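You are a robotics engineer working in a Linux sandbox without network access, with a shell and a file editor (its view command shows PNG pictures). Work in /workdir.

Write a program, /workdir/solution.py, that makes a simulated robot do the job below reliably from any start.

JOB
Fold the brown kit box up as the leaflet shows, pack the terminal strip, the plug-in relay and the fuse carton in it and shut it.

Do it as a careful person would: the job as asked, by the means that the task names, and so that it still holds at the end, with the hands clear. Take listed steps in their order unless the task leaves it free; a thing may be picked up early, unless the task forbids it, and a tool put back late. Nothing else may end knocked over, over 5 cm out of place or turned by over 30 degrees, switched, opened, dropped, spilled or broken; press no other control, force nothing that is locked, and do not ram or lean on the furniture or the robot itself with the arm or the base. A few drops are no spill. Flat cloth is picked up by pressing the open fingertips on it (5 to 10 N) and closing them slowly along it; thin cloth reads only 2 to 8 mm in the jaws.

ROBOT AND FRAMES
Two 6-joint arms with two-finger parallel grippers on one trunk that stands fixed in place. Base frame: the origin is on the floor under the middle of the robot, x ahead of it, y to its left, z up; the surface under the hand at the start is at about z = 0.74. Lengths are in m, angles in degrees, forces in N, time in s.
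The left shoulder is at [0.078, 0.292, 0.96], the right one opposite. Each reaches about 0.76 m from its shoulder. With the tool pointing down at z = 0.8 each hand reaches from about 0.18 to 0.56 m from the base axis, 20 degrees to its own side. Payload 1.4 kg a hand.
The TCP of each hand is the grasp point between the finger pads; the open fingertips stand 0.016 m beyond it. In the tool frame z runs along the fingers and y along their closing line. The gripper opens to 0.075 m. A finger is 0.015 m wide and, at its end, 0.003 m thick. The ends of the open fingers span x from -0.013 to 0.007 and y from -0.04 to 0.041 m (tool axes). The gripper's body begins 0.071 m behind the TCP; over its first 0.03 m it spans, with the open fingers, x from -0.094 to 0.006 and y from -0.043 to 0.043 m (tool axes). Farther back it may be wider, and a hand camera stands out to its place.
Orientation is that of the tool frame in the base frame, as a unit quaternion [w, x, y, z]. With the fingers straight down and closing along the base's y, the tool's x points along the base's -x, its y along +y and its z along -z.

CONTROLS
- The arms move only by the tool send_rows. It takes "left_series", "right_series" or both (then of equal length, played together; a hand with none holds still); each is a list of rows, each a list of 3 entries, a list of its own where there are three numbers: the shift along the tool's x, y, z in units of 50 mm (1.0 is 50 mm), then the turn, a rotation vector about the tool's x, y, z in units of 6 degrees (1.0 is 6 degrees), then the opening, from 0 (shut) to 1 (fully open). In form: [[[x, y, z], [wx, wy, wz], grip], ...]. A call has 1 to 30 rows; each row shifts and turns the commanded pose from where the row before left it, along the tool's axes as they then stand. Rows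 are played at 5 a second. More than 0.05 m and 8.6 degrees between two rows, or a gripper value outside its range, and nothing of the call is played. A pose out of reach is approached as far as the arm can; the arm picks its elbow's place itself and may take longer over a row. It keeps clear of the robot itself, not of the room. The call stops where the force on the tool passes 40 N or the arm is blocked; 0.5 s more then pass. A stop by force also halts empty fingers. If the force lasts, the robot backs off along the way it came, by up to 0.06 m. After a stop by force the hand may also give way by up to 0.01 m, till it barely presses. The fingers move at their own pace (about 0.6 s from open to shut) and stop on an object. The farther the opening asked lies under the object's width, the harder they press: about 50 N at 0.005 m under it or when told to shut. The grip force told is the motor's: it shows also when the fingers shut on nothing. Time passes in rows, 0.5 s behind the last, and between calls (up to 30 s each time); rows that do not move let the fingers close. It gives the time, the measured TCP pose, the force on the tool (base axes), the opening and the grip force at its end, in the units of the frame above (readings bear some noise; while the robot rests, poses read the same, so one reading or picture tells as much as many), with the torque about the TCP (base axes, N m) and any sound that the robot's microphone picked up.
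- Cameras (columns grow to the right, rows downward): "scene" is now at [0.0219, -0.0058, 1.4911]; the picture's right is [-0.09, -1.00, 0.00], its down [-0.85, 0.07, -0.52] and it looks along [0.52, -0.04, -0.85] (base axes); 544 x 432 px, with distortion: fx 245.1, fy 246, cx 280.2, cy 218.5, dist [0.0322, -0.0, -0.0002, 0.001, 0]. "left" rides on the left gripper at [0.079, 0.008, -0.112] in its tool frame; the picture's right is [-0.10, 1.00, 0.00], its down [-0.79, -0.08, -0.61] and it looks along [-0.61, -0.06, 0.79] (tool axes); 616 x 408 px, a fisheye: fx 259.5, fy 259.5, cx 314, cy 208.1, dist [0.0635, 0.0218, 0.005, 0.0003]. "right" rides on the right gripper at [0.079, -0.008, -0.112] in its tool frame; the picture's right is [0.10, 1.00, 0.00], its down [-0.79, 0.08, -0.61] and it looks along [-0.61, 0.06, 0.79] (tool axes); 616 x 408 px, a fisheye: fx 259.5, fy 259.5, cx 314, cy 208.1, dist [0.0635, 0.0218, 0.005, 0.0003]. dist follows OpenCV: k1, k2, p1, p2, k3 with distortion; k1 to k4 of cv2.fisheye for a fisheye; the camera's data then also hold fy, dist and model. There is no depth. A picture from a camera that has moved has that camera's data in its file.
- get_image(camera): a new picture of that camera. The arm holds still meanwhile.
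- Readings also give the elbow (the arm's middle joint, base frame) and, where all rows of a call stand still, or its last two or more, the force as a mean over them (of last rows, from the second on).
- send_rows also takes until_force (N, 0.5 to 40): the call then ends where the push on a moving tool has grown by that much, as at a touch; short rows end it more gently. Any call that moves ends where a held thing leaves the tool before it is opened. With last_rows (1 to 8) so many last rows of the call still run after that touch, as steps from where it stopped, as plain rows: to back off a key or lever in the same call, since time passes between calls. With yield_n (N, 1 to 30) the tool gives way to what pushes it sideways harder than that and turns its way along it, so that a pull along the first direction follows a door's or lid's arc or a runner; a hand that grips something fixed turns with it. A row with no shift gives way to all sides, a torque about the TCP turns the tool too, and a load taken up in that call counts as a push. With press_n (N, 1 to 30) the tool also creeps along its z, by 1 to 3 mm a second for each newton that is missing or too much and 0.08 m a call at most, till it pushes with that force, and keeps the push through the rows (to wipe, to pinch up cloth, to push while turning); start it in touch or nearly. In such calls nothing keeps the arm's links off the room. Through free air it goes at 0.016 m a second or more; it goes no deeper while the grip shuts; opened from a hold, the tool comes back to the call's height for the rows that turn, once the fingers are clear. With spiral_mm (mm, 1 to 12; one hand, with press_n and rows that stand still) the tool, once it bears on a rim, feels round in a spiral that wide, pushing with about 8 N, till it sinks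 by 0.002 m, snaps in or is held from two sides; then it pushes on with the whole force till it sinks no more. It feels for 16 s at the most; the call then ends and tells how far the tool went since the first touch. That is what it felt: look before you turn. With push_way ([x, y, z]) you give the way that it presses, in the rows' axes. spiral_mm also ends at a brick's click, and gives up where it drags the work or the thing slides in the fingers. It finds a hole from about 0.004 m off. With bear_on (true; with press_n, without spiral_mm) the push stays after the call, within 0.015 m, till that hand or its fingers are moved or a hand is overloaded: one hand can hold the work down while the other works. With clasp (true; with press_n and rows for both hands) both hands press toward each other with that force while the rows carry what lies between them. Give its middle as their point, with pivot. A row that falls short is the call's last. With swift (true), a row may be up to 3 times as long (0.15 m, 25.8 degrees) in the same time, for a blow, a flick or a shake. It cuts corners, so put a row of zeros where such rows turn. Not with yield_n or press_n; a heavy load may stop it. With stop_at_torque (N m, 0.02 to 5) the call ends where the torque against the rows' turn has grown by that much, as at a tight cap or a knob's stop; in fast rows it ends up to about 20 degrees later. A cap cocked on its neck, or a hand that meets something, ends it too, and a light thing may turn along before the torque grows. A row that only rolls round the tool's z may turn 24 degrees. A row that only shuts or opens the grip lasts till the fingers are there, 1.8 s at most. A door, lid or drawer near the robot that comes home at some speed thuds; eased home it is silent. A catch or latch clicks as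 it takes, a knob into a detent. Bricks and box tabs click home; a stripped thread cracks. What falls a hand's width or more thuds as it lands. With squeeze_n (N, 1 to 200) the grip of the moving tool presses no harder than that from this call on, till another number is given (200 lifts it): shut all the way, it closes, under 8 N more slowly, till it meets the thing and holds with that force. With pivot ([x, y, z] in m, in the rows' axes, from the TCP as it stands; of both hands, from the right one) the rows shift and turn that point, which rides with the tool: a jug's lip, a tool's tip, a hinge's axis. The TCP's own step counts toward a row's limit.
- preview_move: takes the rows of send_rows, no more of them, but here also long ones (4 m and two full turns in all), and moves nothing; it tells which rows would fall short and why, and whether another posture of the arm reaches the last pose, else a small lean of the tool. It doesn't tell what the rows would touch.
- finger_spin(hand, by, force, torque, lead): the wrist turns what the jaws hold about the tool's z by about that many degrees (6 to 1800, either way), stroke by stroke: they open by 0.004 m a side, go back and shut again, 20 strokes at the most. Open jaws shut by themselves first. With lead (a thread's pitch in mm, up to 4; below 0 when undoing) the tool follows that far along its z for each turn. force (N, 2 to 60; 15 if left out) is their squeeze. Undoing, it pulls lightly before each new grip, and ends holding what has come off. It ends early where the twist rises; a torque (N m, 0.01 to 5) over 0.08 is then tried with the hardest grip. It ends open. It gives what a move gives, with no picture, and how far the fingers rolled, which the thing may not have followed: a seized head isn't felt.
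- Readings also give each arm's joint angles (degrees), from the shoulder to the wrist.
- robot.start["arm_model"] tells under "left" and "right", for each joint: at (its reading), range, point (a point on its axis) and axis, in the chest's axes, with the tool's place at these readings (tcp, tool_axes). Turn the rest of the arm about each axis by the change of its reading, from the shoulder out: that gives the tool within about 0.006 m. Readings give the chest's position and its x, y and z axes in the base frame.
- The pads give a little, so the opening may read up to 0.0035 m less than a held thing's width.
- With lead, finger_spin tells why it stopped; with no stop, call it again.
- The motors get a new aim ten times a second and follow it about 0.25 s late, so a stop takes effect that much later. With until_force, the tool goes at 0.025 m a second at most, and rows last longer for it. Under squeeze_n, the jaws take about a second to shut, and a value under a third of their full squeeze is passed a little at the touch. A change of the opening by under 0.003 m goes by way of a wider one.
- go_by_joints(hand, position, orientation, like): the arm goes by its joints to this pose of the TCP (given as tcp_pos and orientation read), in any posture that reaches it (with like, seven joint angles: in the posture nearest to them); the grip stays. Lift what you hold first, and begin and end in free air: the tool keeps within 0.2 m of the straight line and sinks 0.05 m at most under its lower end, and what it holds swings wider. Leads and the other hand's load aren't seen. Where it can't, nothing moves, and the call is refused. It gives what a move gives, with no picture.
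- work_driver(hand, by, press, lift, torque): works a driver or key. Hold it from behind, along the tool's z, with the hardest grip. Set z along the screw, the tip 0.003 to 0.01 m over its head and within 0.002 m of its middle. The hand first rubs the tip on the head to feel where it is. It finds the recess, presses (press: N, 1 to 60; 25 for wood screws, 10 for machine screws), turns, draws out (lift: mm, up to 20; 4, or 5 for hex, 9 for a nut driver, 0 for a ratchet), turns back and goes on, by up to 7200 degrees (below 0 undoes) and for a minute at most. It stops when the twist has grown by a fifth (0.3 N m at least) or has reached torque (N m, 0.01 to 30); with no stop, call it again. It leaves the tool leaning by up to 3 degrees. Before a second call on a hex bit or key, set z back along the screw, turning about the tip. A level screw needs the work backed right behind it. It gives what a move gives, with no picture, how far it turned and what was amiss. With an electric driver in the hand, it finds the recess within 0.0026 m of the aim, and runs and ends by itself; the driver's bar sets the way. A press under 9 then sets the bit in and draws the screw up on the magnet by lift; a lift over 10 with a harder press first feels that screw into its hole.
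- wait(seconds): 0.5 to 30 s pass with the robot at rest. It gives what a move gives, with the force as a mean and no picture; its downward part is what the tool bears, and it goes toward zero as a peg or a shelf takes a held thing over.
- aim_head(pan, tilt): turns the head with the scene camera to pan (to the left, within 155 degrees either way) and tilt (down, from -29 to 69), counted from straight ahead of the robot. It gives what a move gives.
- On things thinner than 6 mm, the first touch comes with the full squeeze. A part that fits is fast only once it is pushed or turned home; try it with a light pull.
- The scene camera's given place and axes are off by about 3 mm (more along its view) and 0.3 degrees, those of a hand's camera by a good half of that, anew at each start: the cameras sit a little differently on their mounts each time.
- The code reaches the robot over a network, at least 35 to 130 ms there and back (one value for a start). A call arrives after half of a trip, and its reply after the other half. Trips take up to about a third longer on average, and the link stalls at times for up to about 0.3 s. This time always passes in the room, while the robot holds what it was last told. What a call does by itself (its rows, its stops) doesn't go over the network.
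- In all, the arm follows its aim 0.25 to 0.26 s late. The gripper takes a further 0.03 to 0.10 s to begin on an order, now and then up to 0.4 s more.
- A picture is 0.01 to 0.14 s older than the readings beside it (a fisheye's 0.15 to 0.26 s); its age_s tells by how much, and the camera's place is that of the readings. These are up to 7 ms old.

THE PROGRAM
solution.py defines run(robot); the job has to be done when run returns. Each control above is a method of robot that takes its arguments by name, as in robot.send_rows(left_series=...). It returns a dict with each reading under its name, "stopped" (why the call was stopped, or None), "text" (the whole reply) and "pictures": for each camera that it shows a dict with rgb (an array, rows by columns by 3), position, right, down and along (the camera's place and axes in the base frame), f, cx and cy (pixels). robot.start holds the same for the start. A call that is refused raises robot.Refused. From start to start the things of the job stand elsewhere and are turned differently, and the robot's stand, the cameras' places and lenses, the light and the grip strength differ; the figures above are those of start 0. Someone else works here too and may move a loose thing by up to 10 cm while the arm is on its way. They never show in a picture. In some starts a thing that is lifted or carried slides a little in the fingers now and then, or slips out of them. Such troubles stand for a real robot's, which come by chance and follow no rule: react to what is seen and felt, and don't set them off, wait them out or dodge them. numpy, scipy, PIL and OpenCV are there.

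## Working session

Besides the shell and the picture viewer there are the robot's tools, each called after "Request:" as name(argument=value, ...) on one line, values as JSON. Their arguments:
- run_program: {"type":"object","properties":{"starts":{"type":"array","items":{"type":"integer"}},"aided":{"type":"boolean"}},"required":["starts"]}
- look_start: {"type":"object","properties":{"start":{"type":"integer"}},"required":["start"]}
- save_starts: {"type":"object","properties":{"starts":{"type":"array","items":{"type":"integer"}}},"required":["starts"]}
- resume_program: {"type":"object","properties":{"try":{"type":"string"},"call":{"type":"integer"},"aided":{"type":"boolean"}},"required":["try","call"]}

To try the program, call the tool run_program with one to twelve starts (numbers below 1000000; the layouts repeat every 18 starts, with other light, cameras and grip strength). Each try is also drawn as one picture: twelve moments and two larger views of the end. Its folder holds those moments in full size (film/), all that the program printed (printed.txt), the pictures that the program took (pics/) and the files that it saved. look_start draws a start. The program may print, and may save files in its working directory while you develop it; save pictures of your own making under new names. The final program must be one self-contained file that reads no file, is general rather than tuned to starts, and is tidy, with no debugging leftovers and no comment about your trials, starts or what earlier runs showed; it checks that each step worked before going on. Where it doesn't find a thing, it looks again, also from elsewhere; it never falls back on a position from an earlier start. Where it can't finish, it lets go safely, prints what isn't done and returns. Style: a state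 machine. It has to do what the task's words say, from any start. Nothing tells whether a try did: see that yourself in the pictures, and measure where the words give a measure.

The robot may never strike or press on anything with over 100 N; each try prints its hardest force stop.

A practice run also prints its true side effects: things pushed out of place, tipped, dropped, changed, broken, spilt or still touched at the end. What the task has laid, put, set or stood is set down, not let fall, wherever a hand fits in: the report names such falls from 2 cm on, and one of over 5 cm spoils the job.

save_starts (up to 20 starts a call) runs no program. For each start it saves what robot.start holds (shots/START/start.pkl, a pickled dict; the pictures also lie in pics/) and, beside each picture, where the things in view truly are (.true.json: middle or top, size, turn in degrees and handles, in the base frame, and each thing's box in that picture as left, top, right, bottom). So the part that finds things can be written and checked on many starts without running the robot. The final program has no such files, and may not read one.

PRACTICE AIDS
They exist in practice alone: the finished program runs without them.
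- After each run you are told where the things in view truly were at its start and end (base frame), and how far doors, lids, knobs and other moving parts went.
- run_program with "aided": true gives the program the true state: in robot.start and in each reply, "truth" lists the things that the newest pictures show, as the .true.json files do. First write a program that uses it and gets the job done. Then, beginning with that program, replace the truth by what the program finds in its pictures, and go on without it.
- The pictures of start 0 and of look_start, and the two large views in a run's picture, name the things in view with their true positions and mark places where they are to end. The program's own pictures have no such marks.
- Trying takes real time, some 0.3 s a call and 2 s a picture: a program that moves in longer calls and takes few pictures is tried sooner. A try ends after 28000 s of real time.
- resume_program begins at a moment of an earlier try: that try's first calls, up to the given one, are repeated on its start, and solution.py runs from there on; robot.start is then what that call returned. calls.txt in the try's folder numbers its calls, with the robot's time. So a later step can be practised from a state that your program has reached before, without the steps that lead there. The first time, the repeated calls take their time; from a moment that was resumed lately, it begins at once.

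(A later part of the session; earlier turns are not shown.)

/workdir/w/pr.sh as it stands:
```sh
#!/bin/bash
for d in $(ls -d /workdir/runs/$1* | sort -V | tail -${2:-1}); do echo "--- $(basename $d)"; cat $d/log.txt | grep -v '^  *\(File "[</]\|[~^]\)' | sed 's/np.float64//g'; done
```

Request:
run_program(starts=[1,8,4,13], aided=true)

```text
start 1: the program ran to its end; ended at 1724 s after 1007 calls; force stops 1, the hardest at 40 N; side effects: none; picture: runs/064_start1/film.png
truly, at the start (base frame, m): brown kit box middle [0.376, 0.073, 0.741], turned -179.0 degrees; terminal strip middle [0.473, 0.29, 0.75], turned 171.0 degrees; brown kit box inside top [0.376, 0.071, 0.743], turned -179.0 degrees; plug-in relay middle [0.428, 0.355, 0.75], turned -50.0 degrees; fuse carton middle [0.4, -0.413, 0.75], turned -79.0 degrees; brown kit box right back ear middle [0.263, -0.035, 0.741], turned to 0.0 degrees (shut 90.0, open 0.0); brown kit box right lid wing middle [0.275, -0.139, 0.741], turned to 0.0 degrees (shut 90.0, open 0.0); brown kit box back wall middle [0.378, -0.033, 0.741], turned to -0.0 degrees (shut 90.0, open 0.0); brown kit box lid middle [0.38, -0.134, 0.741], turned to 0.0 degrees (shut 90.0, open 0.0); brown kit box right side middle [0.26, 0.07, 0.741], turned to 0.0 degrees (shut 90.0, open 0.0); brown kit box lid flap middle [0.382, -0.23, 0.741], turned to 0.0 degrees (shut 90.0, open 0.0); brown kit box left lid wing middle [0.486, -0.134, 0.741], turned to 0.0 degrees (shut 90.0, open 0.0); brown kit box left back ear middle [0.493, -0.03, 0.741], turned to 0.0 degrees (shut 90.0, open 0.0); brown kit box right front ear middle [0.258, 0.178, 0.741], turned to -0.0 degrees (shut 90.0, open 0.0); brown kit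 box left side middle [0.491, 0.075, 0.741], turned to 0.0 degrees (shut 90.0, open 0.0); brown kit box front wall middle [0.373, 0.178, 0.741], turned to -0.0 degrees (shut 90.0, open 0.0)
truly, at the end (base frame, m): brown kit box inside top [0.418, 0.041, 0.743], turned 177.0 degrees; brown kit box wall top middle [0.422, 0.121, 0.79], turned to 81.9 degrees (shut 90.0, open 0.0); brown kit box front wall middle [0.422, 0.125, 0.766], turned to 89.5 degrees (shut 90.0, open 0.0); brown kit box inner wall middle [0.422, 0.118, 0.767], turned to 97.2 degrees (shut 90.0, open 0.0); brown kit box right side middle [0.326, 0.048, 0.766], turned to 89.7 degrees (shut 90.0, open 0.0); brown kit box right lid wing middle [0.333, 0.043, 0.768], turned to 96.1 degrees (shut 90.0, open 0.0); brown kit box lid middle [0.418, 0.036, 0.786], turned to 94.9 degrees (shut 90.0, open 0.0); brown kit box right back ear middle [0.349, -0.032, 0.766], turned to 89.4 degrees (shut 90.0, open 0.0); brown kit box back wall middle [0.414, -0.04, 0.766], turned to 87.6 degrees (shut 90.0, open 0.0)
truly, parts that move: brown kit box right back ear turns from 90 (shut) to 0 (open) degrees: 0 at the start, -25.1 to 158 on the way, 89.4 at the end; brown kit box right lid wing turns from 90 (shut) to 0 (open) degrees: 0 at the start, 0 to 161 on the way, 96.1 at the end; brown kit box back wall turns from 90 (shut) to 0 (open) degrees: -0 at the start, -1.1 to 90.7 on the way, 87.6 at the end; brown kit box lid turns from 90 (shut) to 0 (open) degrees: 0 at the start, -0.3 to 94.9 on the way, 94.9 at the end; brown kit box right side turns from 90 (shut) to 0 (open) degrees: 0 at the start, 0 to 145.1 on the way, 89.7 at the end; brown kit box lid flap turns from 90 (shut) to 0 (open) degrees: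 0 at the start, 0 to 102.1 on the way, 84.8 at the end; brown kit box left lid wing turns from 90 (shut) to 0 (open) degrees: 0 at the start, 0 to 154.5 on the way, 92 at the end; brown kit box left back ear turns from 90 (shut) to 0 (open) degrees: 0 at the start, -27.9 to 157.8 on the way, 89.6 at the end
#302 Setback while raising the sides: stopped in row 3 (left hand): the force on the tool passed its limit at 40 N (the readings are from after the stop); the commanded pose is now the measured one
#1007 The box is folded, packed and shut.

start 8: the program ran to its end; ended at 2109 s after 1331 calls; force stops 3, the hardest at 40 N; side effects: none; picture: runs/064_start8/film.png
truly, at the start (base frame, m): brown kit box middle [0.494, 0.1, 0.741], turned -172.0 degrees; terminal strip middle [0.651, 0.35, 0.75], turned -111.0 degrees; brown kit box inside top [0.494, 0.098, 0.743], turned -172.0 degrees; plug-in relay middle [0.46, 0.376, 0.75], turned -83.0 degrees; fuse carton middle [0.354, -0.308, 0.75], turned 109.0 degrees; brown kit box inner wall middle [0.472, 0.259, 0.741], turned to 0.0 degrees (shut 90.0, open 0.0); brown kit box right back ear middle [0.394, -0.02, 0.741], turned to 0.0 degrees (shut 90.0, open 0.0); brown kit box right front ear middle [0.365, 0.19, 0.741], turned to -0.0 degrees (shut 90.0, open 0.0); brown kit box wall top middle [0.475, 0.232, 0.741], turned to -0.0 degrees (shut 90.0, open 0.0); brown kit box right lid wing middle [0.419, -0.122, 0.741], turned to 0.0 degrees (shut 90.0, open 0.0); brown kit box front wall middle [0.479, 0.205, 0.741], turned to -0.0 degrees (shut 90.0, open 0.0); brown kit box right side middle [0.379, 0.084, 0.741], turned to 0.0 degrees (shut 90.0, open 0.0); brown kit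 box back wall middle [0.509, -0.005, 0.741], turned to -0.0 degrees (shut 90.0, open 0.0); brown kit box left front ear middle [0.593, 0.223, 0.741], turned to -0.0 degrees (shut 90.0, open 0.0); brown kit box lid middle [0.523, -0.104, 0.741], turned to 0.0 degrees (shut 90.0, open 0.0); brown kit box lid flap middle [0.536, -0.199, 0.741], turned to 0.0 degrees (shut 90.0, open 0.0)
truly, at the end (base frame, m): brown kit box middle [0.445, 0.05, 0.742], turned 169.0 degrees; terminal strip middle [0.388, 0.449, 0.75], turned -154.0 degrees; brown kit box inside top [0.444, 0.048, 0.743], turned 169.0 degrees; plug-in relay middle [0.46, 0.376, 0.75], turned -83.0 degrees; fuse carton middle [0.402, -0.458, 0.75], turned 153.0 degrees; brown kit box lid flap middle [0.39, -0.239, 0.757], turned to 54.1 degrees (shut 90.0, open 0.0); brown kit box right lid wing middle [0.322, -0.14, 0.76], turned to 97.0 degrees (shut 90.0, open 0.0); brown kit box lid middle [0.406, -0.153, 0.741], turned to 0.0 degrees (shut 90.0, open 0.0); brown kit box wall top middle [0.459, 0.127, 0.79], turned to 81.1 degrees (shut 90.0, open 0.0); brown kit box left lid wing middle [0.491, -0.172, 0.76], turned to 91.6 degrees (shut 90.0, open 0.0); brown kit box front wall middle [0.46, 0.13, 0.766], turned to 89.5 degrees (shut 90.0, open 0.0); brown kit box inner wall middle [0.459, 0.123, 0.767], turned to 98.0 degrees (shut 90.0, open 0.0); brown kit box right side middle [0.354, 0.067, 0.766], turned to 88.9 degrees (shut 90.0, open 0.0); brown kit box left front ear middle [0.521, 0.115, 0.766], turned to 89.9 degrees (shut 90.0, open 0.0); brown kit box back wall middle [0.425, -0.054, 0.742], turned to -0.0 degrees (shut 90.0, open 0.0); brown kit box right back ear middle [0.367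, -0.014, 0.766], turned to 93.4 degrees (shut 90.0, open 0.0)
truly, parts that move: brown kit box inner wall turns from 90 (shut) to 0 (open) degrees: 0 at the start, 0 to 110.8 on the way, 98 at the end; brown kit box right back ear turns from 90 (shut) to 0 (open) degrees: 0 at the start, -30.7 to 159 on the way, 93.4 at the end; brown kit box right front ear turns from 90 (shut) to 0 (open) degrees: -0 at the start, -30.8 to 145.5 on the way, 89.6 at the end; brown kit box wall top turns from 90 (shut) to 0 (open) degrees: -0 at the start, -0 to 97.7 on the way, 81.1 at the end; brown kit box right lid wing turns from 90 (shut) to 0 (open) degrees: 0 at the start, 0 to 162.1 on the way, 97 at the end; brown kit box front wall turns from 90 (shut) to 0 (open) degrees: -0 at the start, -0.3 to 90.6 on the way, 89.5 at the end; brown kit box right side turns from 90 (shut) to 0 (open) degrees: 0 at the start, 0 to 147.3 on the way, 88.9 at the end; brown kit box back wall turns from 90 (shut) to 0 (open) degrees: -0 at the start, -1.4 to 2.9 on the way, -0 at the end
#348 Setback while raising the sides: stopped in row 2 (left hand): the force on the tool passed its limit at 40 N (the readings are from after the stop); the commanded pose is now the measured one
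#668 Setback while raising and locking the front wall: the box does not slide to its place
#803 Setback while creasing the wings and the flap: the box does not slide to its place
#810 The right hand is hindered: a pose is out of reach
#993 Setback while creasing the wings and the flap: stopped in row 2 (right hand): the force on the tool passed its limit at 40 N (the readings are from after the stop); the commanded pose is now the measured one
#1134 Setback while creasing the wings and the flap: stopped in row 2 (right hand): the force on the tool passed its limit at 40 N (the readings are from after the stop); the commanded pose is now the measured one
#1228 Setback while creasing the wings and the flap: an ear does not stay in
#1323 Setback while creasing the wings and the flap: an ear does not stay in
#1331 Not done: creasing the wings and the flap; raising the back wall; packing the parts; shutting the lid

start 4: the program ran to its end; ended at 1626 s after 924 calls; force stops 0; side effects: none; picture: runs/064_start4/film.png
truly, at the start (base frame, m): brown kit box middle [0.35, 0.092, 0.741], turned -26.0 degrees; terminal strip middle [0.462, 0.495, 0.75], turned 166.0 degrees; brown kit box inside top [0.351, 0.093, 0.743], turned -26.0 degrees; plug-in relay middle [0.303, 0.435, 0.75], turned 138.0 degrees; fuse carton middle [0.379, -0.28, 0.75], turned 147.0 degrees; brown kit box wall top middle [0.291, -0.028, 0.741], turned to -0.0 degrees (shut 90.0, open 0.0); brown kit box front wall middle [0.303, -0.003, 0.741], turned to -0.0 degrees (shut 90.0, open 0.0); brown kit box inner wall middle [0.279, -0.052, 0.741], turned to 0.0 degrees (shut 90.0, open 0.0); brown kit box left front ear middle [0.199, 0.047, 0.741], turned to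 -0.0 degrees (shut 90.0, open 0.0); brown kit box right front ear middle [0.406, -0.056, 0.741], turned to -0.0 degrees (shut 90.0, open 0.0); brown kit box left side middle [0.247, 0.143, 0.741], turned to 0.0 degrees (shut 90.0, open 0.0); brown kit box right side middle [0.454, 0.04, 0.741], turned to 0.0 degrees (shut 90.0, open 0.0); brown kit box left back ear middle [0.293, 0.237, 0.741], turned to 0.0 degrees (shut 90.0, open 0.0); brown kit box left lid wing middle [0.349, 0.326, 0.741], turned to 0.0 degrees (shut 90.0, open 0.0); brown kit box back wall middle [0.397, 0.186, 0.741], turned to -0.0 degrees (shut 90.0, open 0.0); brown kit box right back ear middle [0.5, 0.135, 0.741], turned to 0.0 degrees (shut 90.0, open 0.0)
truly, at the end (base frame, m): brown kit box middle [0.395, -0.061, 0.741], turned 0.0 degrees; terminal strip middle [0.387, -0.046, 0.753], turned 91.0 degrees; brown kit box inside top [0.395, -0.059, 0.743], turned 0.0 degrees; plug-in relay middle [0.345, -0.051, 0.753], turned 91.0 degrees; fuse carton middle [0.438, -0.062, 0.753], turned -89.0 degrees; brown kit box left front ear middle [0.332, -0.139, 0.766], turned to 89.6 degrees (shut 90.0, open 0.0); brown kit box wall top middle [0.395, -0.139, 0.79], turned to 81.1 degrees (shut 90.0, open 0.0); brown kit box front wall middle [0.395, -0.143, 0.766], turned to 89.5 degrees (shut 90.0, open 0.0); brown kit box inner wall middle [0.395, -0.135, 0.767], turned to 98.0 degrees (shut 90.0, open 0.0); brown kit box left side middle [0.303, -0.061, 0.766], turned to 89.6 degrees (shut 90.0, open 0.0); brown kit box left lid wing middle [0.31, -0.056, 0.768], turned to 95.5 degrees (shut 90.0, open 0.0); brown kit box lid middle [0.395, -0.054, 0.787], turned to 94.3 degrees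 (shut 90.0, open 0.0); brown kit box left back ear middle [0.33, 0.018, 0.766], turned to 89.6 degrees (shut 90.0, open 0.0)
truly, parts that move: brown kit box wall top turns from 90 (shut) to 0 (open) degrees: -0 at the start, -0 to 97.6 on the way, 81.1 at the end; brown kit box front wall turns from 90 (shut) to 0 (open) degrees: -0 at the start, -0.3 to 90.5 on the way, 89.5 at the end; brown kit box inner wall turns from 90 (shut) to 0 (open) degrees: 0 at the start, -1 to 109.1 on the way, 98 at the end; brown kit box left front ear turns from 90 (shut) to 0 (open) degrees: -0 at the start, -33 to 146.4 on the way, 89.6 at the end; brown kit box right front ear turns from 90 (shut) to 0 (open) degrees: -0 at the start, -26.9 to 145.8 on the way, 89.6 at the end; brown kit box left side turns from 90 (shut) to 0 (open) degrees: 0 at the start, 0 to 147.8 on the way, 89.6 at the end; brown kit box right side turns from 90 (shut) to 0 (open) degrees: 0 at the start, 0 to 147.3 on the way, 89.6 at the end; brown kit box left back ear turns from 90 (shut) to 0 (open) degrees: 0 at the start, -33 to 157.7 on the way, 89.6 at the end
#924 The box is folded, packed and shut.

start 13: the program ran to its end; ended at 1651 s after 961 calls; force stops 0; side effects: none; picture: runs/064_start13/film.png
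truly, at the start (base frame, m): brown kit box middle [0.357, 0.029, 0.741], turned -148.0 degrees; terminal strip middle [0.541, 0.273, 0.75], turned -151.0 degrees; brown kit box inside top [0.358, 0.028, 0.743], turned -148.0 degrees; plug-in relay middle [0.394, 0.4, 0.75], turned 94.0 degrees; fuse carton middle [0.639, -0.394, 0.75], turned 8.0 degrees; brown kit box inner wall middle [0.272, 0.165, 0.741], turned to 0.0 degrees (shut 90.0, open 0.0); brown kit box wall top middle [0.286, 0.142, 0.741], turned to -0.0 degrees (shut 90.0, open 0.0); brown kit box left front ear middle [0.398, 0.181, 0.741], turned to -0.0 degrees (shut 90.0, open 0.0); brown kit box right side middle [0.258, -0.032, 0.741], turned to 0.0 degrees (shut 90.0, open 0.0); brown kit box front wall middle [0.301, 0.119, 0.741], turned to -0.0 degrees (shut 90.0, open 0.0); brown kit box right back ear middle [0.314, -0.121, 0.741], turned to 0.0 degrees (shut 90.0, open 0.0); brown kit box right front ear middle [0.202, 0.059, 0.741], turned to -0.0 degrees (shut 90.0, open 0.0); brown kit box back wall middle [0.413, -0.061, 0.741], turned to -0.0 degrees (shut 90.0, open 0.0); brown kit box left side middle [0.455, 0.09, 0.741], turned to 0.0 degrees (shut 90.0, open 0.0); brown kit box right lid wing middle [0.378, -0.205, 0.741], turned to 0.0 degrees (shut 90.0, open 0.0); brown kit box lid middle [0.466, -0.146, 0.741], turned to 0.0 degrees (shut 90.0, open 0.0)
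truly, at the end (base frame, m): brown kit box inside top [0.396, 0.059, 0.743], turned 179.0 degrees; brown kit box wall top middle [0.398, 0.139, 0.79], turned to 81.1 degrees (shut 90.0, open 0.0); brown kit box front wall middle [0.398, 0.142, 0.766], turned to 89.5 degrees (shut 90.0, open 0.0); brown kit box inner wall middle [0.398, 0.135, 0.767], turned to 97.9 degrees (shut 90.0, open 0.0); brown kit box right side middle [0.305, 0.062, 0.766], turned to 89.6 degrees (shut 90.0, open 0.0); brown kit box right lid wing middle [0.311, 0.058, 0.768], turned to 95.8 degrees (shut 90.0, open 0.0); brown kit box lid middle [0.396, 0.054, 0.787], turned to 94.4 degrees (shut 90.0, open 0.0); brown kit box right back ear middle [0.33, -0.016, 0.766], turned to 89.5 degrees (shut 90.0, open 0.0); brown kit box back wall middle [0.395, -0.022, 0.766], turned to 87.5 degrees (shut 90.0, open 0.0)
truly, parts that move: brown kit box inner wall turns from 90 (shut) to 0 (open) degrees: 0 at the start, -0.7 to 110.7 on the way, 97.9 at the end; brown kit box wall top turns from 90 (shut) to 0 (open) degrees: -0 at the start, -0.1 to 97.9 on the way, 81.1 at the end; brown kit box left front ear turns from 90 (shut) to 0 (open) degrees: -0 at the start, -26.8 to 145.5 on the way, 89.6 at the end; brown kit box right side turns from 90 (shut) to 0 (open) degrees: 0 at the start, 0 to 148.2 on the way, 89.6 at the end; brown kit box front wall turns from 90 (shut) to 0 (open) degrees: -0 at the start, -0.5 to 90.6 on the way, 89.5 at the end; brown kit box right back ear turns from 90 (shut) to 0 (open) degrees: 0 at the start, -34.7 to 158.3 on the way, 89.5 at the end; brown kit box right front ear turns from 90 (shut) to 0 (open) degrees: -0 at the start, -34.7 to 145.3 on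 the way, 89.6 at the end; brown kit box back wall turns from 90 (shut) to 0 (open) degrees: -0 at the start, -1.2 to 90.6 on the way, 87.5 at the end
#961 The box is folded, packed and shut.
```

```bash
cd /workdir; w/pr.sh 064_start1 2 | head -1;  cat runs/064_start1/log.txt | grep -v "sight\|track" | cut -c1-170
```

```text
--- 064_start1
== #0 t0 r0 survey
== #24 t39 r45 clear
> #24 t39 r45 take fuse carton
> #39 t57 r61 park right fuse carton 
> #53 t74 r78 take terminal strip
> #69 t93 r97 park left terminal strip 
== #85 t112 r118 sides
> #85 t112 r118 shift [352.  50. 180.]
  #88 p14 find_again r 1.00 box 376,73,-179 err [-3.   3.8  0.4]
  #92 p15 look l 0.99 box 376,73,-179 err [-3.8  1.7  0.5]
  #100 p16 find_again l 1.00 box 356,52,180 err [-2.8  1.7  0. ]
> #100 t132 r142 prise left  48 -0
  #107 p17 look l 1.00 box 356,52,180 err [-5.1  1.8 -0.3]
  #115 p18 gauge l 1.00 box 360,52,179 err [-5.1  3.3  0.7]
> #115 t154 r165 prise left  48 2
  #120 p19 look l 1.00 box 360,52,179 err [-4.9  3.2  0.7]
  #134 p20 gauge l 0.96 box 360,52,179 err [-5.9  4.1  0.6] s- 10(-6)!!
   FIXED s-
> #134 t178 r190 prise left  48 10
  #139 p21 look l 1.00 box 360,52,179 err [-5.4  3.8  0.5]
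  #151 p22 gauge l 1.00 box 348,50,180 err [-6.2  4.8  0.2] s- 11(-3)
> #151 t200 r214 prise left  48 7
  #155 p23 look l 1.00 box 348,50,180 err [-6.3  3.3  0. ] s- 11(-3)
  #163 p24 gauge l 1.00 box 339,49,-180 err [-5.4  3.9  0.7]
> #163 t216 r233 shift [352.  50. 180.]
  #166 p25 find_again r 1.00 box 339,49,-180 err [-1.8  3.7  0.4]
  #169 p26 look l 1.00 box 339,49,-180 err [-3.9  2.8  0.6]
  #177 p27 find_again l 1.00 box 351,47,-180 err [-3.2  2.9  0.5]
> #177 t234 r257 prise left  48 9
  #182 p28 look l 1.00 box 351,47,-180 err [-4.1  2.8  0.4]
  #191 p29 gauge l 1.00 box 341,45,-179 err [-5.3  4.6 -0. ] s- 16(-2)
> #191 t254 r280 shift [352.  50. 180.]
  #194 p30 find_again r 1.00 box 341,45,-179 err [-2.9  4.  -0.2]
  #199 p31 look l 0.99 box 341,45,-179 err [-4.2  3.2 -0.1]
  #207 p32 find_again l 1.00 box 353,46,-180 err [-3.   3.3  0.9]
> #207 t273 r302 prise left  48 14
  #213 p33 look l 1.00 box 353,46,-180 err [-4.   3.   0.6]
  #226 p34 gauge l 1.00 box 339,43,-179 err [-4.4  5.6  0.4]
> #226 t297 r328 clamp left  48 15 149 73
  #233 p35 look l 1.00 box 339,43,-179 err [-4.6  5.   0.4]
  #245 p36 gauge l 1.00 box 325,41,-178 err [-4.7  4.7  0.1] s- 38(+2)
> #245 t325 r359 clamp left  48 40 149 88
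  #249 p37 look l 0.99 box 325,41,-178 err [-5.1  2.9  0.1]
  #259 p38 gauge l 0.93 box 404,41,-179 err [-3.3  2.5  0.5] s- 87(-0) fe- -12(+2) be- -12(+0)
> #259 t364 r411 prise left  48 -0
  #264 p39 look l 0.76 box 404,41,-179 err [-3.8  3.1  0.4]
  #277 p40 gauge l 0.88 box 405,42,-179 err [-5.6  2.   0.2] s+ 10(-5)!!
   FIXED s+
> #277 t388 r443 prise left  48 10
  #282 p41 look l 0.82 box 405,42,-179 err [-5.2  2.7  0.3]
  #293 p42 gauge l 0.85 box 410,41,-180 err [-4.   2.5  0.5] s+ 16(-7)!!
   FIXED s+
> #293 t410 r471 clamp left  48 16 122 0
  #297 p43 look l 0.76 box 410,41,-180 err [-3.4  2.4  0.9]
   !! call 302 stopped stopped in row 3 (left hand): the force on the tool passed its limit at 40 N (the readings are from after the stop); the commanded pose is now the 
Setback while raising the sides: stopped in row 3 (left hand): the force on the tool passed its limit at 40 N (the readings are from after the stop); the commanded pose i
  #316 p45 find_again l 0.99 box 410,41,-180 err [-3.8  2.1  0.3]
== #316 t450 r509 sides
> #316 t450 r509 clamp left  48 16 122 0
  #321 p46 look l 0.76 box 410,41,-180 err [-4.3  1.7  0.8]
  #330 p47 gauge l 0.78 box 418,36,-179 err [-3.   4.2  0.6] s+ 48(+2)
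> #330 t471 r537 clamp left  48 50 122 0
  #333 p48 look l 0.81 box 418,36,-179 err [-2.6  4.1  0.4]
  #341 p49 gauge l 0.84 box 417,37,-179 err [-2.9  3.1  0.3] s+ 70(+2)
> #341 t504 r574 stroke left  48 71 152
  #344 p50 look l 0.78 box 417,37,-179 err [-2.2  3.2  0.3]
  #353 p51 gauge l 0.84 box 418,37,-179 err [-3.5  2.3 -0.2] s+ 86(+2) fe+ -10(+0) be+ -10(-2)
== #354 t544 r613 ears
> #354 t544 r613 shift [380.  50. 180.]
  #357 p52 find_again r 0.99 box 418,37,-179 err [-2.4  5.  -0.4]
  #359 p53 look l 0.83 box 418,37,-179 err [-2.5  4.  -0.3]
  #367 p54 find_again l 0.97 box 386,47,-180 err [-3.2  4.2  0.2]
  #374 p55 look r 0.89 box 386,47,-180 err [-3.1  4.4  0.1]
> #377 t574 r646 ear left -1 -1 146
  #380 p56 look l 0.93 box 386,47,-180 err [-3.6  4.6  0.1]
  #390 p57 gauge l 0.78 box 386,47,180 err [-5.   5.4 -0.3] fe- 88(+11)!!
   FIXED fe-
> #390 t608 r694 ear left 1 -1 146
  #394 p58 look l 0.83 box 386,47,180 err [-3.5  4.6 -0.1]
  #403 p59 gauge l 0.86 box 385,47,-180 err [-1.6  4.9  0.5] fe+ 87(-88)!!
   FIXED fe+
  #412 p60 look l 0.88 box 385,47,-180 err [-2.   5.2  0.6]
> #414 t666 r759 ear right -1 1 158
  #418 p61 look r 0.94 box 385,47,-180 err [-2.2  5.5  0.5]
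  #428 p62 gauge r 0.76 box 377,53,175 err [-3.9  0.6  0.3] s- 84(+2) be- 84(-84)!!
   FIXED be-
> #428 t702 r807 ear right 1 1 158
  #435 p63 look r 0.81 box 377,53,175 err [-4.8  2.3  0. ]
  #444 p64 gauge r 0.88 box 375,53,175 err [-5.9  3.1 -0.3] be+ 95(-93)!!
   FIXED be+
== #447 t753 r879 front
> #447 t753 r879 raise_front
> #447 t753 r879 shift [380.  50. 180.]
  #450 p65 find_again r 0.95 box 375,52,175 err [-3.2  4.3 -0.5]
  #456 p66 look l 0.79 box 375,52,175 err [-3.4  3.4 -0.4]
  #464 p67 find_again l 0.97 box 385,47,178 err [-3.5  3.9 -0.2]
> #464 t773 r903 prise left  49 0 (5, 13, 20, 26, 32, 38)
  #467 p68 look l 0.93 box 385,47,178 err [-3.3  5.1 -0.3]
  #480 p69 gauge l 0.93 box 385,48,178 err [-4.1  6.8 -0.2]
> #480 t795 r931 prise left  49 0 (5, 13, 20, 26, 32, 38)
  #484 p70 look l 0.92 box 385,48,178 err [-3.9  6.6 -0.2]
  #498 p71 gauge l 0.93 box 386,50,178 err [-4.   6.3  0.1] top 10(-3) inner -1(+4) s- 88(+0) fe- 79(+8)!!
   FIXED inner
   FIXED fe-
> #498 t821 r961 prise left  49 6 (5, 13, 20, 26, 32, 38)
  #504 p72 look l 0.94 box 386,50,178 err [-4.1  5.8  0.1]
  #520 p73 gauge l 0.94 box 386,46,178 err [-4.3  6.5  0.2] top 16(-2) inner -1(+3) fe- 71(+8)!!
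   FIXED fe-
  #523 p74 look r 0.88 box 386,46,178 err [-4.1  6.4  0.2] inner -1(+3)
  #530 p75 look l 0.86 box 386,46,178 err [-4.2  5.8  0.2] inner -1(+3)
  #547 p76 gauge l 0.78 box 386,46,178 err [-5.1  5.3  0.2] front 52(-0) top 19(+1) inner 1(+2) s- 81(+4) fe- 88(-16)!!
   FIXED s-
   FIXED fe-
> #547 t918 r1070 roll_front
  #553 p77 look r 0.80 box 386,46,178 err [-4.3  5.8  0.3]
  #560 p78 look l 0.83 box 386,46,178 err [-4.3  4.3  0.3]
   !! call 570 heard click, click
  #576 p79 find_again l 0.86 box 386,46,178 err [-2.4  6.3  0.3] front 90(-0) top 79(+1) inner 100(-1) s+ 89(+0) fe+ 90(+0) s- 89(+1) fe- 90(+0)
== #577 t965 r1123 lid_creases
> #577 t965 r1123 shift [352.  50. 180.]
  #580 p80 find_again r 0.90 box 386,46,178 err [-3.2  4.2 -0. ]
  #583 p81 look l 0.78 box 386,46,178 err [-3.2  4.3  0.2]
  #591 p82 find_again l 0.98 box 361,46,179 err [-3.3  3.7 -0. ]
> #591 t981 r1144 prise right  40 0
  #594 p83 look r 1.00 box 361,46,179 err [-4.3  3.7 -0.2]
  #605 p84 gauge r 0.86 box 359,47,179 err [-2.7  1.2 -0.5] w- 14(-13)!!
   FIXED w-
> #605 t1000 r1165 prise right  40 14
  #611 p85 look r 0.99 box 359,47,179 err [-2.7  1.4 -0.5]
  #624 p86 gauge r 0.99 box 349,51,176 err [-2.1  2.1 -0. ] w- 17(-3)
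> #624 t1024 r1192 prise right  40 14
  #628 p87 look r 0.99 box 349,51,176 err [-3.   3.1  0.1]
  #638 p88 gauge r 0.93 box 338,56,174 err [-2.   1.8 -0.4] w- 21(-5)
   FIXED w-
> #638 t1044 r1215 clamp right  40 21 155 72
  #644 p89 look r 0.91 box 338,56,174 err [-2.   2.6 -0.6]
  #653 p90 gauge r 0.80 box 337,59,173 err [-3.1  3.9  0.2] front 90(-3) w- 53(+2)
> #653 t1067 r1244 clamp right  40 55 155 74
  #657 p91 look r 0.76 box 337,59,173 err [-3.   4.4  0.2] front 90(-3)
  #669 p92 gauge r 0.94 box 409,59,174 err [-1.3  4.8 -0.3] front 90(-3) w- 93(+0)
> #669 t1108 r1294 shift [408.  50. 180.]
  #672 p93 find_again r 0.83 box 409,59,174 err [-3.2  3.7 -0.4] front 90(-5)!!
   FIXED front
  #676 p94 look l 0.81 box 409,59,174 err [-3.5  3.5 -0.4] top 79(-3)
  #684 p95 find_again l 0.97 box 413,48,177 err [-2.4  4.6  0.7] top 79(-3)
> #684 t1127 r1317 prise right  40 0
  #688 p96 look r 0.68 box 413,48,177 err [-3.1  4.6  0.5] top 79(-3)
  #698 p97 gauge r 0.74 box 414,48,178 err [-3.1  5.3 -0.2] top 79(-3) w+ 14(-13)!!
   FIXED w+
> #698 t1146 r1340 prise right  40 14
  #701 p98 look r 0.75 box 414,48,178 err [-2.5  4.4 -0.1] top 79(-3)
  #714 p99 gauge r 0.80 box 418,49,179 err [-3.1  4.  -0. ] top 79(-3) w+ 29(+0)
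> #714 t1169 r1365 clamp right  40 29 122 0
  #718 p100 look r 0.78 box 418,49,179 err [-2.4  4.3  0.1] top 79(-3)
  #726 p101 gauge r 0.77 box 418,47,178 err [-0.6  3.9  0.2] top 80(-3) w+ 71(+3)
> #726 t1202 r1405 stroke right  40 74 158
  #733 p102 look r 0.84 box 418,47,178 err [-0.5  4.6  0.1] top 80(-3) w+ 71(+3)
  #743 p103 gauge r 0.74 box 417,47,178 err [-2.3  6.6  0.1] w+ 97(-8)!!
   FIXED w+
> #744 t1251 r1451 prise right  39 -0
  #749 p104 look r 0.69 box 417,47,178 err [-2.5  4.3  0.3] top 80(-3)
  #760 p105 gauge r 0.81 box 417,46,178 err [-1.9 -0.1  0.1] front 90(-4) top 80(-6)!! flap 16(-5)
   FIXED front
   FIXED top
   FIXED flap
> #760 t1274 r1478 prise right  39 16
  #766 p106 look r 0.74 box 417,46,178 err [-1.3 -0.   0.2]
  #777 p107 gauge r 0.79 box 417,49,178 err [-1.2  1.3 -0.1] flap 34(-1)
> #777 t1297 r1507 clamp right  39 33 98
  #784 p108 look r 0.78 box 417,49,178 err [-1.4  2.2 -0. ]
  #792 p109 gauge r 0.82 box 418,45,178 err [-3.7  2.   0.1] front 90(-3) inner 100(-3) flap 52(+1)
  #798 p110 look l 0.89 box 418,45,178 err [-4.4  2.3  0.1] inner 100(-3)
> #802 t1339 r1549 ear right -1 1 160
  #809 p111 look r 0.68 box 418,45,178 err [-4.7  2.  -0.1]
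  #818 p112 gauge r 0.74 box 417,45,178 err [-3.8  2.5 -0.4] be- 94(+13)!!
   FIXED be-
== #821 t1386 r1608 back_wall
> #821 t1386 r1608 back_wall
  #827 p113 look l 0.75 box 417,45,178 err [-3.9  2.9 -0.3] top 81(-0) inner 98(+1)
  #834 p114 look r 0.80 box 418,45,178 err [-4.1  2.1  0.1] be+ 93(+0)
  #846 p115 gauge r 0.50 box 418,45,178 err [-6.2 -1.7 -0.1]
== #848 t1449 r1685 pack
> #848 t1449 r1685 take terminal strip
> #865 t1470 r1709 insert left terminal strip -50
  #873 p118 look l 0.60 box 418,44,178 err [-5.3  1.2 -0.2] back 43(-1)
> #887 t1500 r1751 take plug-in relay
> #905 t1526 r1777 insert left plug-in relay -7
  #909 p122 look l 0.69 box 418,44,178 err [-5.4  1.3 -0.2]
> #918 t1544 r1801 take fuse carton
> #937 t1570 r1825 insert right fuse carton 43
  #943 p126 look r 0.73 box 418,44,178 err [-6.2  3.  -0.4]
== #957 t1606 r1866 shut
> #957 t1606 r1866 swing_over
  #962 p128 look l 0.71 box 418,44,178 err [-5.7  2.9 -0.4]
  #979 p129 gauge l 0.72 box 417,45,178 err [-5.7  7.8 -0.7] back 91(-1) lid 51(+22)!!
   FIXED lid
> #979 t1650 r1925 tuck
  #989 p130 find_again l 0.77 box 417,46,178 err [-3.7  0.2 -1.4] lid 76(-1)
  #995 p131 gauge l 0.81 box 418,43,177 err [-2.5  4.  -0.2] back 88(+2) lid 95(-8)!! flap 85(-17)!! be+ 90(+3) be- 90(+4)
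   FIXED lid
   FIXED flap
   FIXED be-
> #995 t1680 r1972 press_flush
> #1002 t1699 r1999 inspect
  #1006 p132 gauge l 0.85 box 418,43,177 err [-3.5  3.9  0.2] lid 95(-11)!! flap 85(+10)!!
   FIXED lid
   FIXED flap
The box is folded, packed and shut.
end #1007 t1724 r2020 cpu 98
```

```bash
cd /workdir; for s in 1 8 4 13; do tail -1 runs/064_start$s/log.txt; done; grep -v "sight\|track\| look " runs/064_start8/log.txt | sed 's/ err \[[^]]*\]//; s/stopped in row.*/FORCE/' | awk 'NR>8' | grep -v "FIXED\|find_again [lr] [0-9.]* box [-0-9,]*$" | cut -c1-110 | head -150
```

```text
end #1007 t1724 r2020 cpu 98
end #1331 t2108 r2510 cpu 128
end #924 t1626 r1873 cpu 81
end #961 t1651 r1909 cpu 89
> #108 t148 r156 shift [352.  50. 180.]
> #121 t164 r176 prise left  48 -0
  #141 p21 gauge l 0.92 box 358,51,-179 s- 8(-7)!!
> #141 t188 r201 prise left  48 8
  #158 p23 gauge l 0.97 box 355,51,-179 s- 10(-5)
> #158 t209 r222 prise left  48 10
  #173 p25 gauge l 0.99 box 342,49,-178 s- 12(-4)
> #173 t227 r244 shift [352.  50. 180.]
> #190 t247 r267 prise left  48 12
  #202 p30 gauge l 0.98 box 340,48,-178 s- 13(-3)
> #202 t262 r285 shift [352.  50. 180.]
  #205 p31 find_again r 0.55 box 340,48,-178 s- 13(-3)
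> #218 t281 r306 prise left  48 10
  #238 p35 gauge l 0.99 box 342,47,-178 s- 26(+0)
> #238 t307 r335 clamp left  48 26 149 75
  #253 p37 gauge l 0.92 box 414,45,-178 s- 88(-0) fe- -13(+3) be- -13(+1)
> #253 t347 r384 shift [436.  50. 180.]
  #256 p38 find_again r 0.83 box 414,45,-178 fe- -13(+3)
> #267 t364 r406 prise left  48 -0
  #282 p42 gauge l 0.90 box 437,50,-179 s+ 10(-3)
> #282 t383 r429 prise left  48 7
  #299 p44 gauge l 0.85 box 444,49,-180 s+ 13(-5)!!
> #299 t404 r459 prise left  48 13
  #314 p46 gauge l 0.85 box 453,48,179 s+ 16(-7)!!
> #314 t424 r485 clamp left  48 16 122 0
  #327 p48 gauge l 0.94 box 460,45,180 s+ 50(+3)
> #327 t444 r510 shift [436.  50. 180.]
> #341 t461 r533 clamp left  48 53 122 0
   !! call 348 stopped FORCE
Setback while raising the sides: FORCE
== #362 t497 r565 sides
> #362 t497 r565 shift [436.  50. 180.]
> #376 t513 r583 clamp left  48 52 122 0
  #395 p59 gauge l 0.81 box 443,50,-179 s+ 70(+1)
> #395 t552 r625 stroke left  48 71 152
  #410 p61 gauge l 0.77 box 442,50,-179 s+ 88(+2) fe+ -13(-0) be+ -13(+1)
== #411 t594 r669 ears
> #411 t594 r669 shift [380.  50. 180.]
> #438 t627 r704 ear left -1 -1 146
  #451 p67 gauge l 0.75 box 398,51,-179 fe- 86(+13)!!
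> #451 t660 r749 ear left 1 -1 146
  #467 p69 gauge l 0.85 box 399,51,-179 fe+ 87(-88)!!
> #477 t720 r817 ear right -1 1 158
  #494 p72 gauge r 0.50 box 384,62,171 s- 74(+16)!! be- 81(-81)!!
> #494 t758 r878 ear right 1 1 158
  #510 p74 gauge r 0.82 box 377,60,169 be+ 95(-16)!!
== #513 t807 r948 front
> #513 t807 r948 raise_front
> #513 t807 r948 shift [380.  50. 180.]
> #528 t824 r973 shift [380.  50. 180.]
> #542 t840 r994 prise left  49 0 (5, 13, 20, 26, 32, 38)
  #557 p82 gauge l 0.71 box 405,40,-178 top 8(+5)!! inner 2(-4) fe- 84(+2)
> #557 t864 r1020 prise left  49 10 (5, 13, 20, 26, 32, 38)
  #578 p84 gauge l 0.93 box 410,29,-176 top 10(+1) inner 6(-1) fe- 77(+9)!!
   !! call 598 stopped FORCE
  #611 p87 gauge l 0.87 box 415,14,-176 front 36(+0) top 14(+6)!! inner 9(-6)!! s- 86(+2) fe- 86(-9)!!
> #611 t963 r1130 roll_front
> #611 t963 r1130 shift [380.  50. 180.]
> #625 t982 r1154 shift [380.  50. 180.]
> #641 t1000 r1174 shift [380.  50. 180.]
> #655 t1016 r1194 shift [380.  50. 180.]
Setback while raising and locking the front wall: the box does not slide to its place
== #680 t1057 r1236 front
> #680 t1057 r1236 raise_front
  #711 p104 gauge l 0.78 box 391,52,-176 front 51(+0) top 14(+6)!! inner 9(-6)!!
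> #711 t1127 r1318 roll_front
   !! call 739 heard click, click
  #745 p107 find_again l 0.88 box 391,51,-176 front 90(-1) top 81(-1) inner 98(+1) fe+ 90(+0) s- 90(+0) fe- 90
== #746 t1178 r1376 lid_creases
> #746 t1178 r1376 shift [352.  50. 180.]
> #763 t1197 r1398 shift [352.  50. 180.]
  #766 p111 find_again r 0.73 box 365,52,-174 front 90(-3) top 81(-3)
  #777 p113 find_again l 0.75 box 364,50,-174 top 81(-3)
> #777 t1214 r1418 shift [352.  50. 180.]
  #780 p114 find_again r 0.73 box 364,50,-174 front 90(-3) top 81(-3)
  #790 p116 find_again l 0.77 box 366,49,-174 top 81(-4)
> #790 t1230 r1437 shift [352.  50. 180.]
  #793 p117 find_again r 0.75 box 366,49,-174 top 81(-5)!!
Setback while creasing the wings and the flap: the box does not slide to its place
   !! call 810 right hand out of reach, approached as far as the arm can: row 2 (row 2: joint 4 at its end (1 
The right hand is hindered: a pose is out of reach
== #816 t1270 r1475 lid_creases
> #816 t1270 r1475 shift [352.  50. 180.]
> #830 t1286 r1498 prise right  40 0
  #846 p126 gauge r 0.97 box 363,51,-177
> #846 t1306 r1519 prise right  40 1
  #863 p128 gauge r 0.97 box 363,51,-177
> #863 t1327 r1540 prise right  40 1
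  #880 p130 gauge r 0.83 box 361,51,-177 w- 15(-12)!!
> #880 t1349 r1565 prise right  40 15
  #896 p132 gauge r 0.95 box 356,53,-177
> #896 t1369 r1587 prise right  40 14
  #912 p134 gauge r 0.94 box 340,58,-180 w- 19(-4)
> #912 t1391 r1610 clamp right  40 19 155 75
  #931 p136 gauge r 0.82 box 320,56,-179 front 90(-5) w- 35(+2)
> #931 t1419 r1641 clamp right  40 37 155 95
  #948 p138 gauge r 0.86 box 410,56,-178 w- 92(+10)!!
> #948 t1461 r1701 shift [436.  50. 180.]
  #951 p139 find_again r 0.85 box 410,56,-178 top 81(-5)
> #961 t1478 r1725 prise right  40 0
  #979 p143 gauge r 0.82 box 437,50,-178 w+ 13(-12)!!
> #979 t1501 r1755 prise right  40 13
   !! call 993 stopped FORCE
Setback while creasing the wings and the flap: FORCE
  #1007 p146 find_again l 0.94 box 441,53,-177 w+ 24(-11)!!
== #1007 t1548 r1807 lid_creases
> #1007 t1548 r1807 clamp right  40 24 122 0
  #1026 p148 gauge r 0.85 box 458,57,-177 front 90(-3) w+ 63(+2)
> #1026 t1588 r1856 shift [436.  50. 180.]
  #1029 p149 find_again r 0.78 box 458,57,-177 front 90(-5) top 81(-3)
  #1043 p151 find_again l 0.95 box 442,48,-178 top 81(-3)
> #1043 t1610 r1883 stroke right  40 65 158
  #1062 p153 gauge r 0.74 box 441,48,-178 top 81(-3) w+ 97(-7)!!
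> #1063 t1657 r1935 shift [408.  50. 180.]
  #1066 p154 find_again r 0.84 box 441,48,-178 front 90(-3) top 81(-5)
> #1077 t1673 r1958 prise right  39 0
  #1098 p158 gauge r 0.80 box 420,48,-178 flap 15(-4)
> #1098 t1701 r1988 prise right  39 15
  #1120 p160 gauge r 0.91 box 419,56,-178 front 90(-3) top 81(-3) inner 98(-3) flap 33(+0)
> #1120 t1729 r2023 clamp right  39 33 98
   !! call 1134 stopped FORCE
Setback while creasing the wings and the flap: FORCE
== #1148 t1772 r2066 lid_creases
> #1149 t1773 r2067 clamp right  39 34 98
  #1166 p165 gauge r 0.90 box 418,56,-178 front 90(-3) top 81(-4) flap 54(+0)
> #1180 t1818 r2107 ear right -1 1 160
  #1196 p168 gauge r 0.75 box 436,58,177
> #1196 t1853 r2161 ear right -1 1 163
  #1212 p170 gauge r 0.75 box 438,56,176 be- 81(+4)
> #1212 t1888 r2216 ear right -1 1 166
  #1228 p172 gauge r 0.75 box 439,56,173 top 81(+3) inner 98(-3) be- 81(+3)
Setback while creasing the wings and the flap: an ear does not stay in
  #1242 p174 find_again l 0.96 box 439,56,173 top 81(+3) inner 98(-3)
== #1242 t1948 r2292 lid_creases
> #1244 t1950 r2294 shift [408.  50. 180.]
  #1247 p175 find_again r 0.77 box 439,56,173 top 81(+3)
  #1261 p177 find_again l 0.98 box 427,50,175 top 81(+3)
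> #1275 t1986 r2335 ear right -1 1 160
  #1291 p180 gauge r 0.76 box 442,50,170
> #1291 t2022 r2386 ear right -1 1 163
  #1307 p182 gauge r 0.74 box 448,46,170 top 81(+3) inner 98(-3) be- 81(+4)
> #1307 t2057 r2441 ear right -1 1 166
  #1323 p184 gauge r 0.68 box 446,50,169 be- 87(-1)
Setback while creasing the wings and the flap: an ear does not stay in
Not done: creasing the wings and the flap; raising the back wall; packing the parts; shutting the lid
end #1331 t2108 r2510 cpu 128
```

```bash
cd /workdir; ls; wc -l src/*; cat mk.sh; ls runs | tail -12
```

```text
ex
mk.sh
old
pics
runs
shots
solution.py
src
start0
w
  201 src/bench.py
   49 src/camera.py
  150 src/close.py
  165 src/dev.py
  123 src/find.py
  293 src/fold.py
   83 src/geom.py
   15 src/head.py
  116 src/job.py
   58 src/kin.py
  110 src/model.py
  215 src/pack.py
  199 src/rig.py
   86 src/track0.py
  135 src/world.py
 1998 total
#!/bin/bash
# ./mk.sh final | ./mk.sh ex/x.py [RUN CALL]
cd /workdir; (cd src; cat head.py geom.py kin.py model.py camera.py track0.py world.py find.py rig.py bench.py fold.py pack.py close.py job.py) > solution.py
[ "$1" != final ] && cat src/dev.py $1 >> solution.py
if [ -n "$2" ]; then python3 - "$2" "$3" <<'Q'
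import sys,glob,pickle,base64,zlib,os
d=sorted(glob.glob('runs/'+sys.argv[1]+'*'))[-1];C=pickle.load(open(d+'/checks.pkl','rb'));c=C[int(sys.argv[2])]
open('solution.py','a').write('\nRESUME=%r\n'%(base64.b64encode(zlib.compress(pickle.dumps((c,C['table'],C['start'])))).decode()))
print('resume',os.path.basename(d),'call',sys.argv[2],pickle.loads(c)['state'])
Q
fi
python3 -c "import ast;ast.parse(open('solution.py').read())"
057_start1
058_start1
059_start1
060_start1
061_start1
062_start1
063_start0
063_start17
064_start1
064_start13
064_start4
064_start8
```

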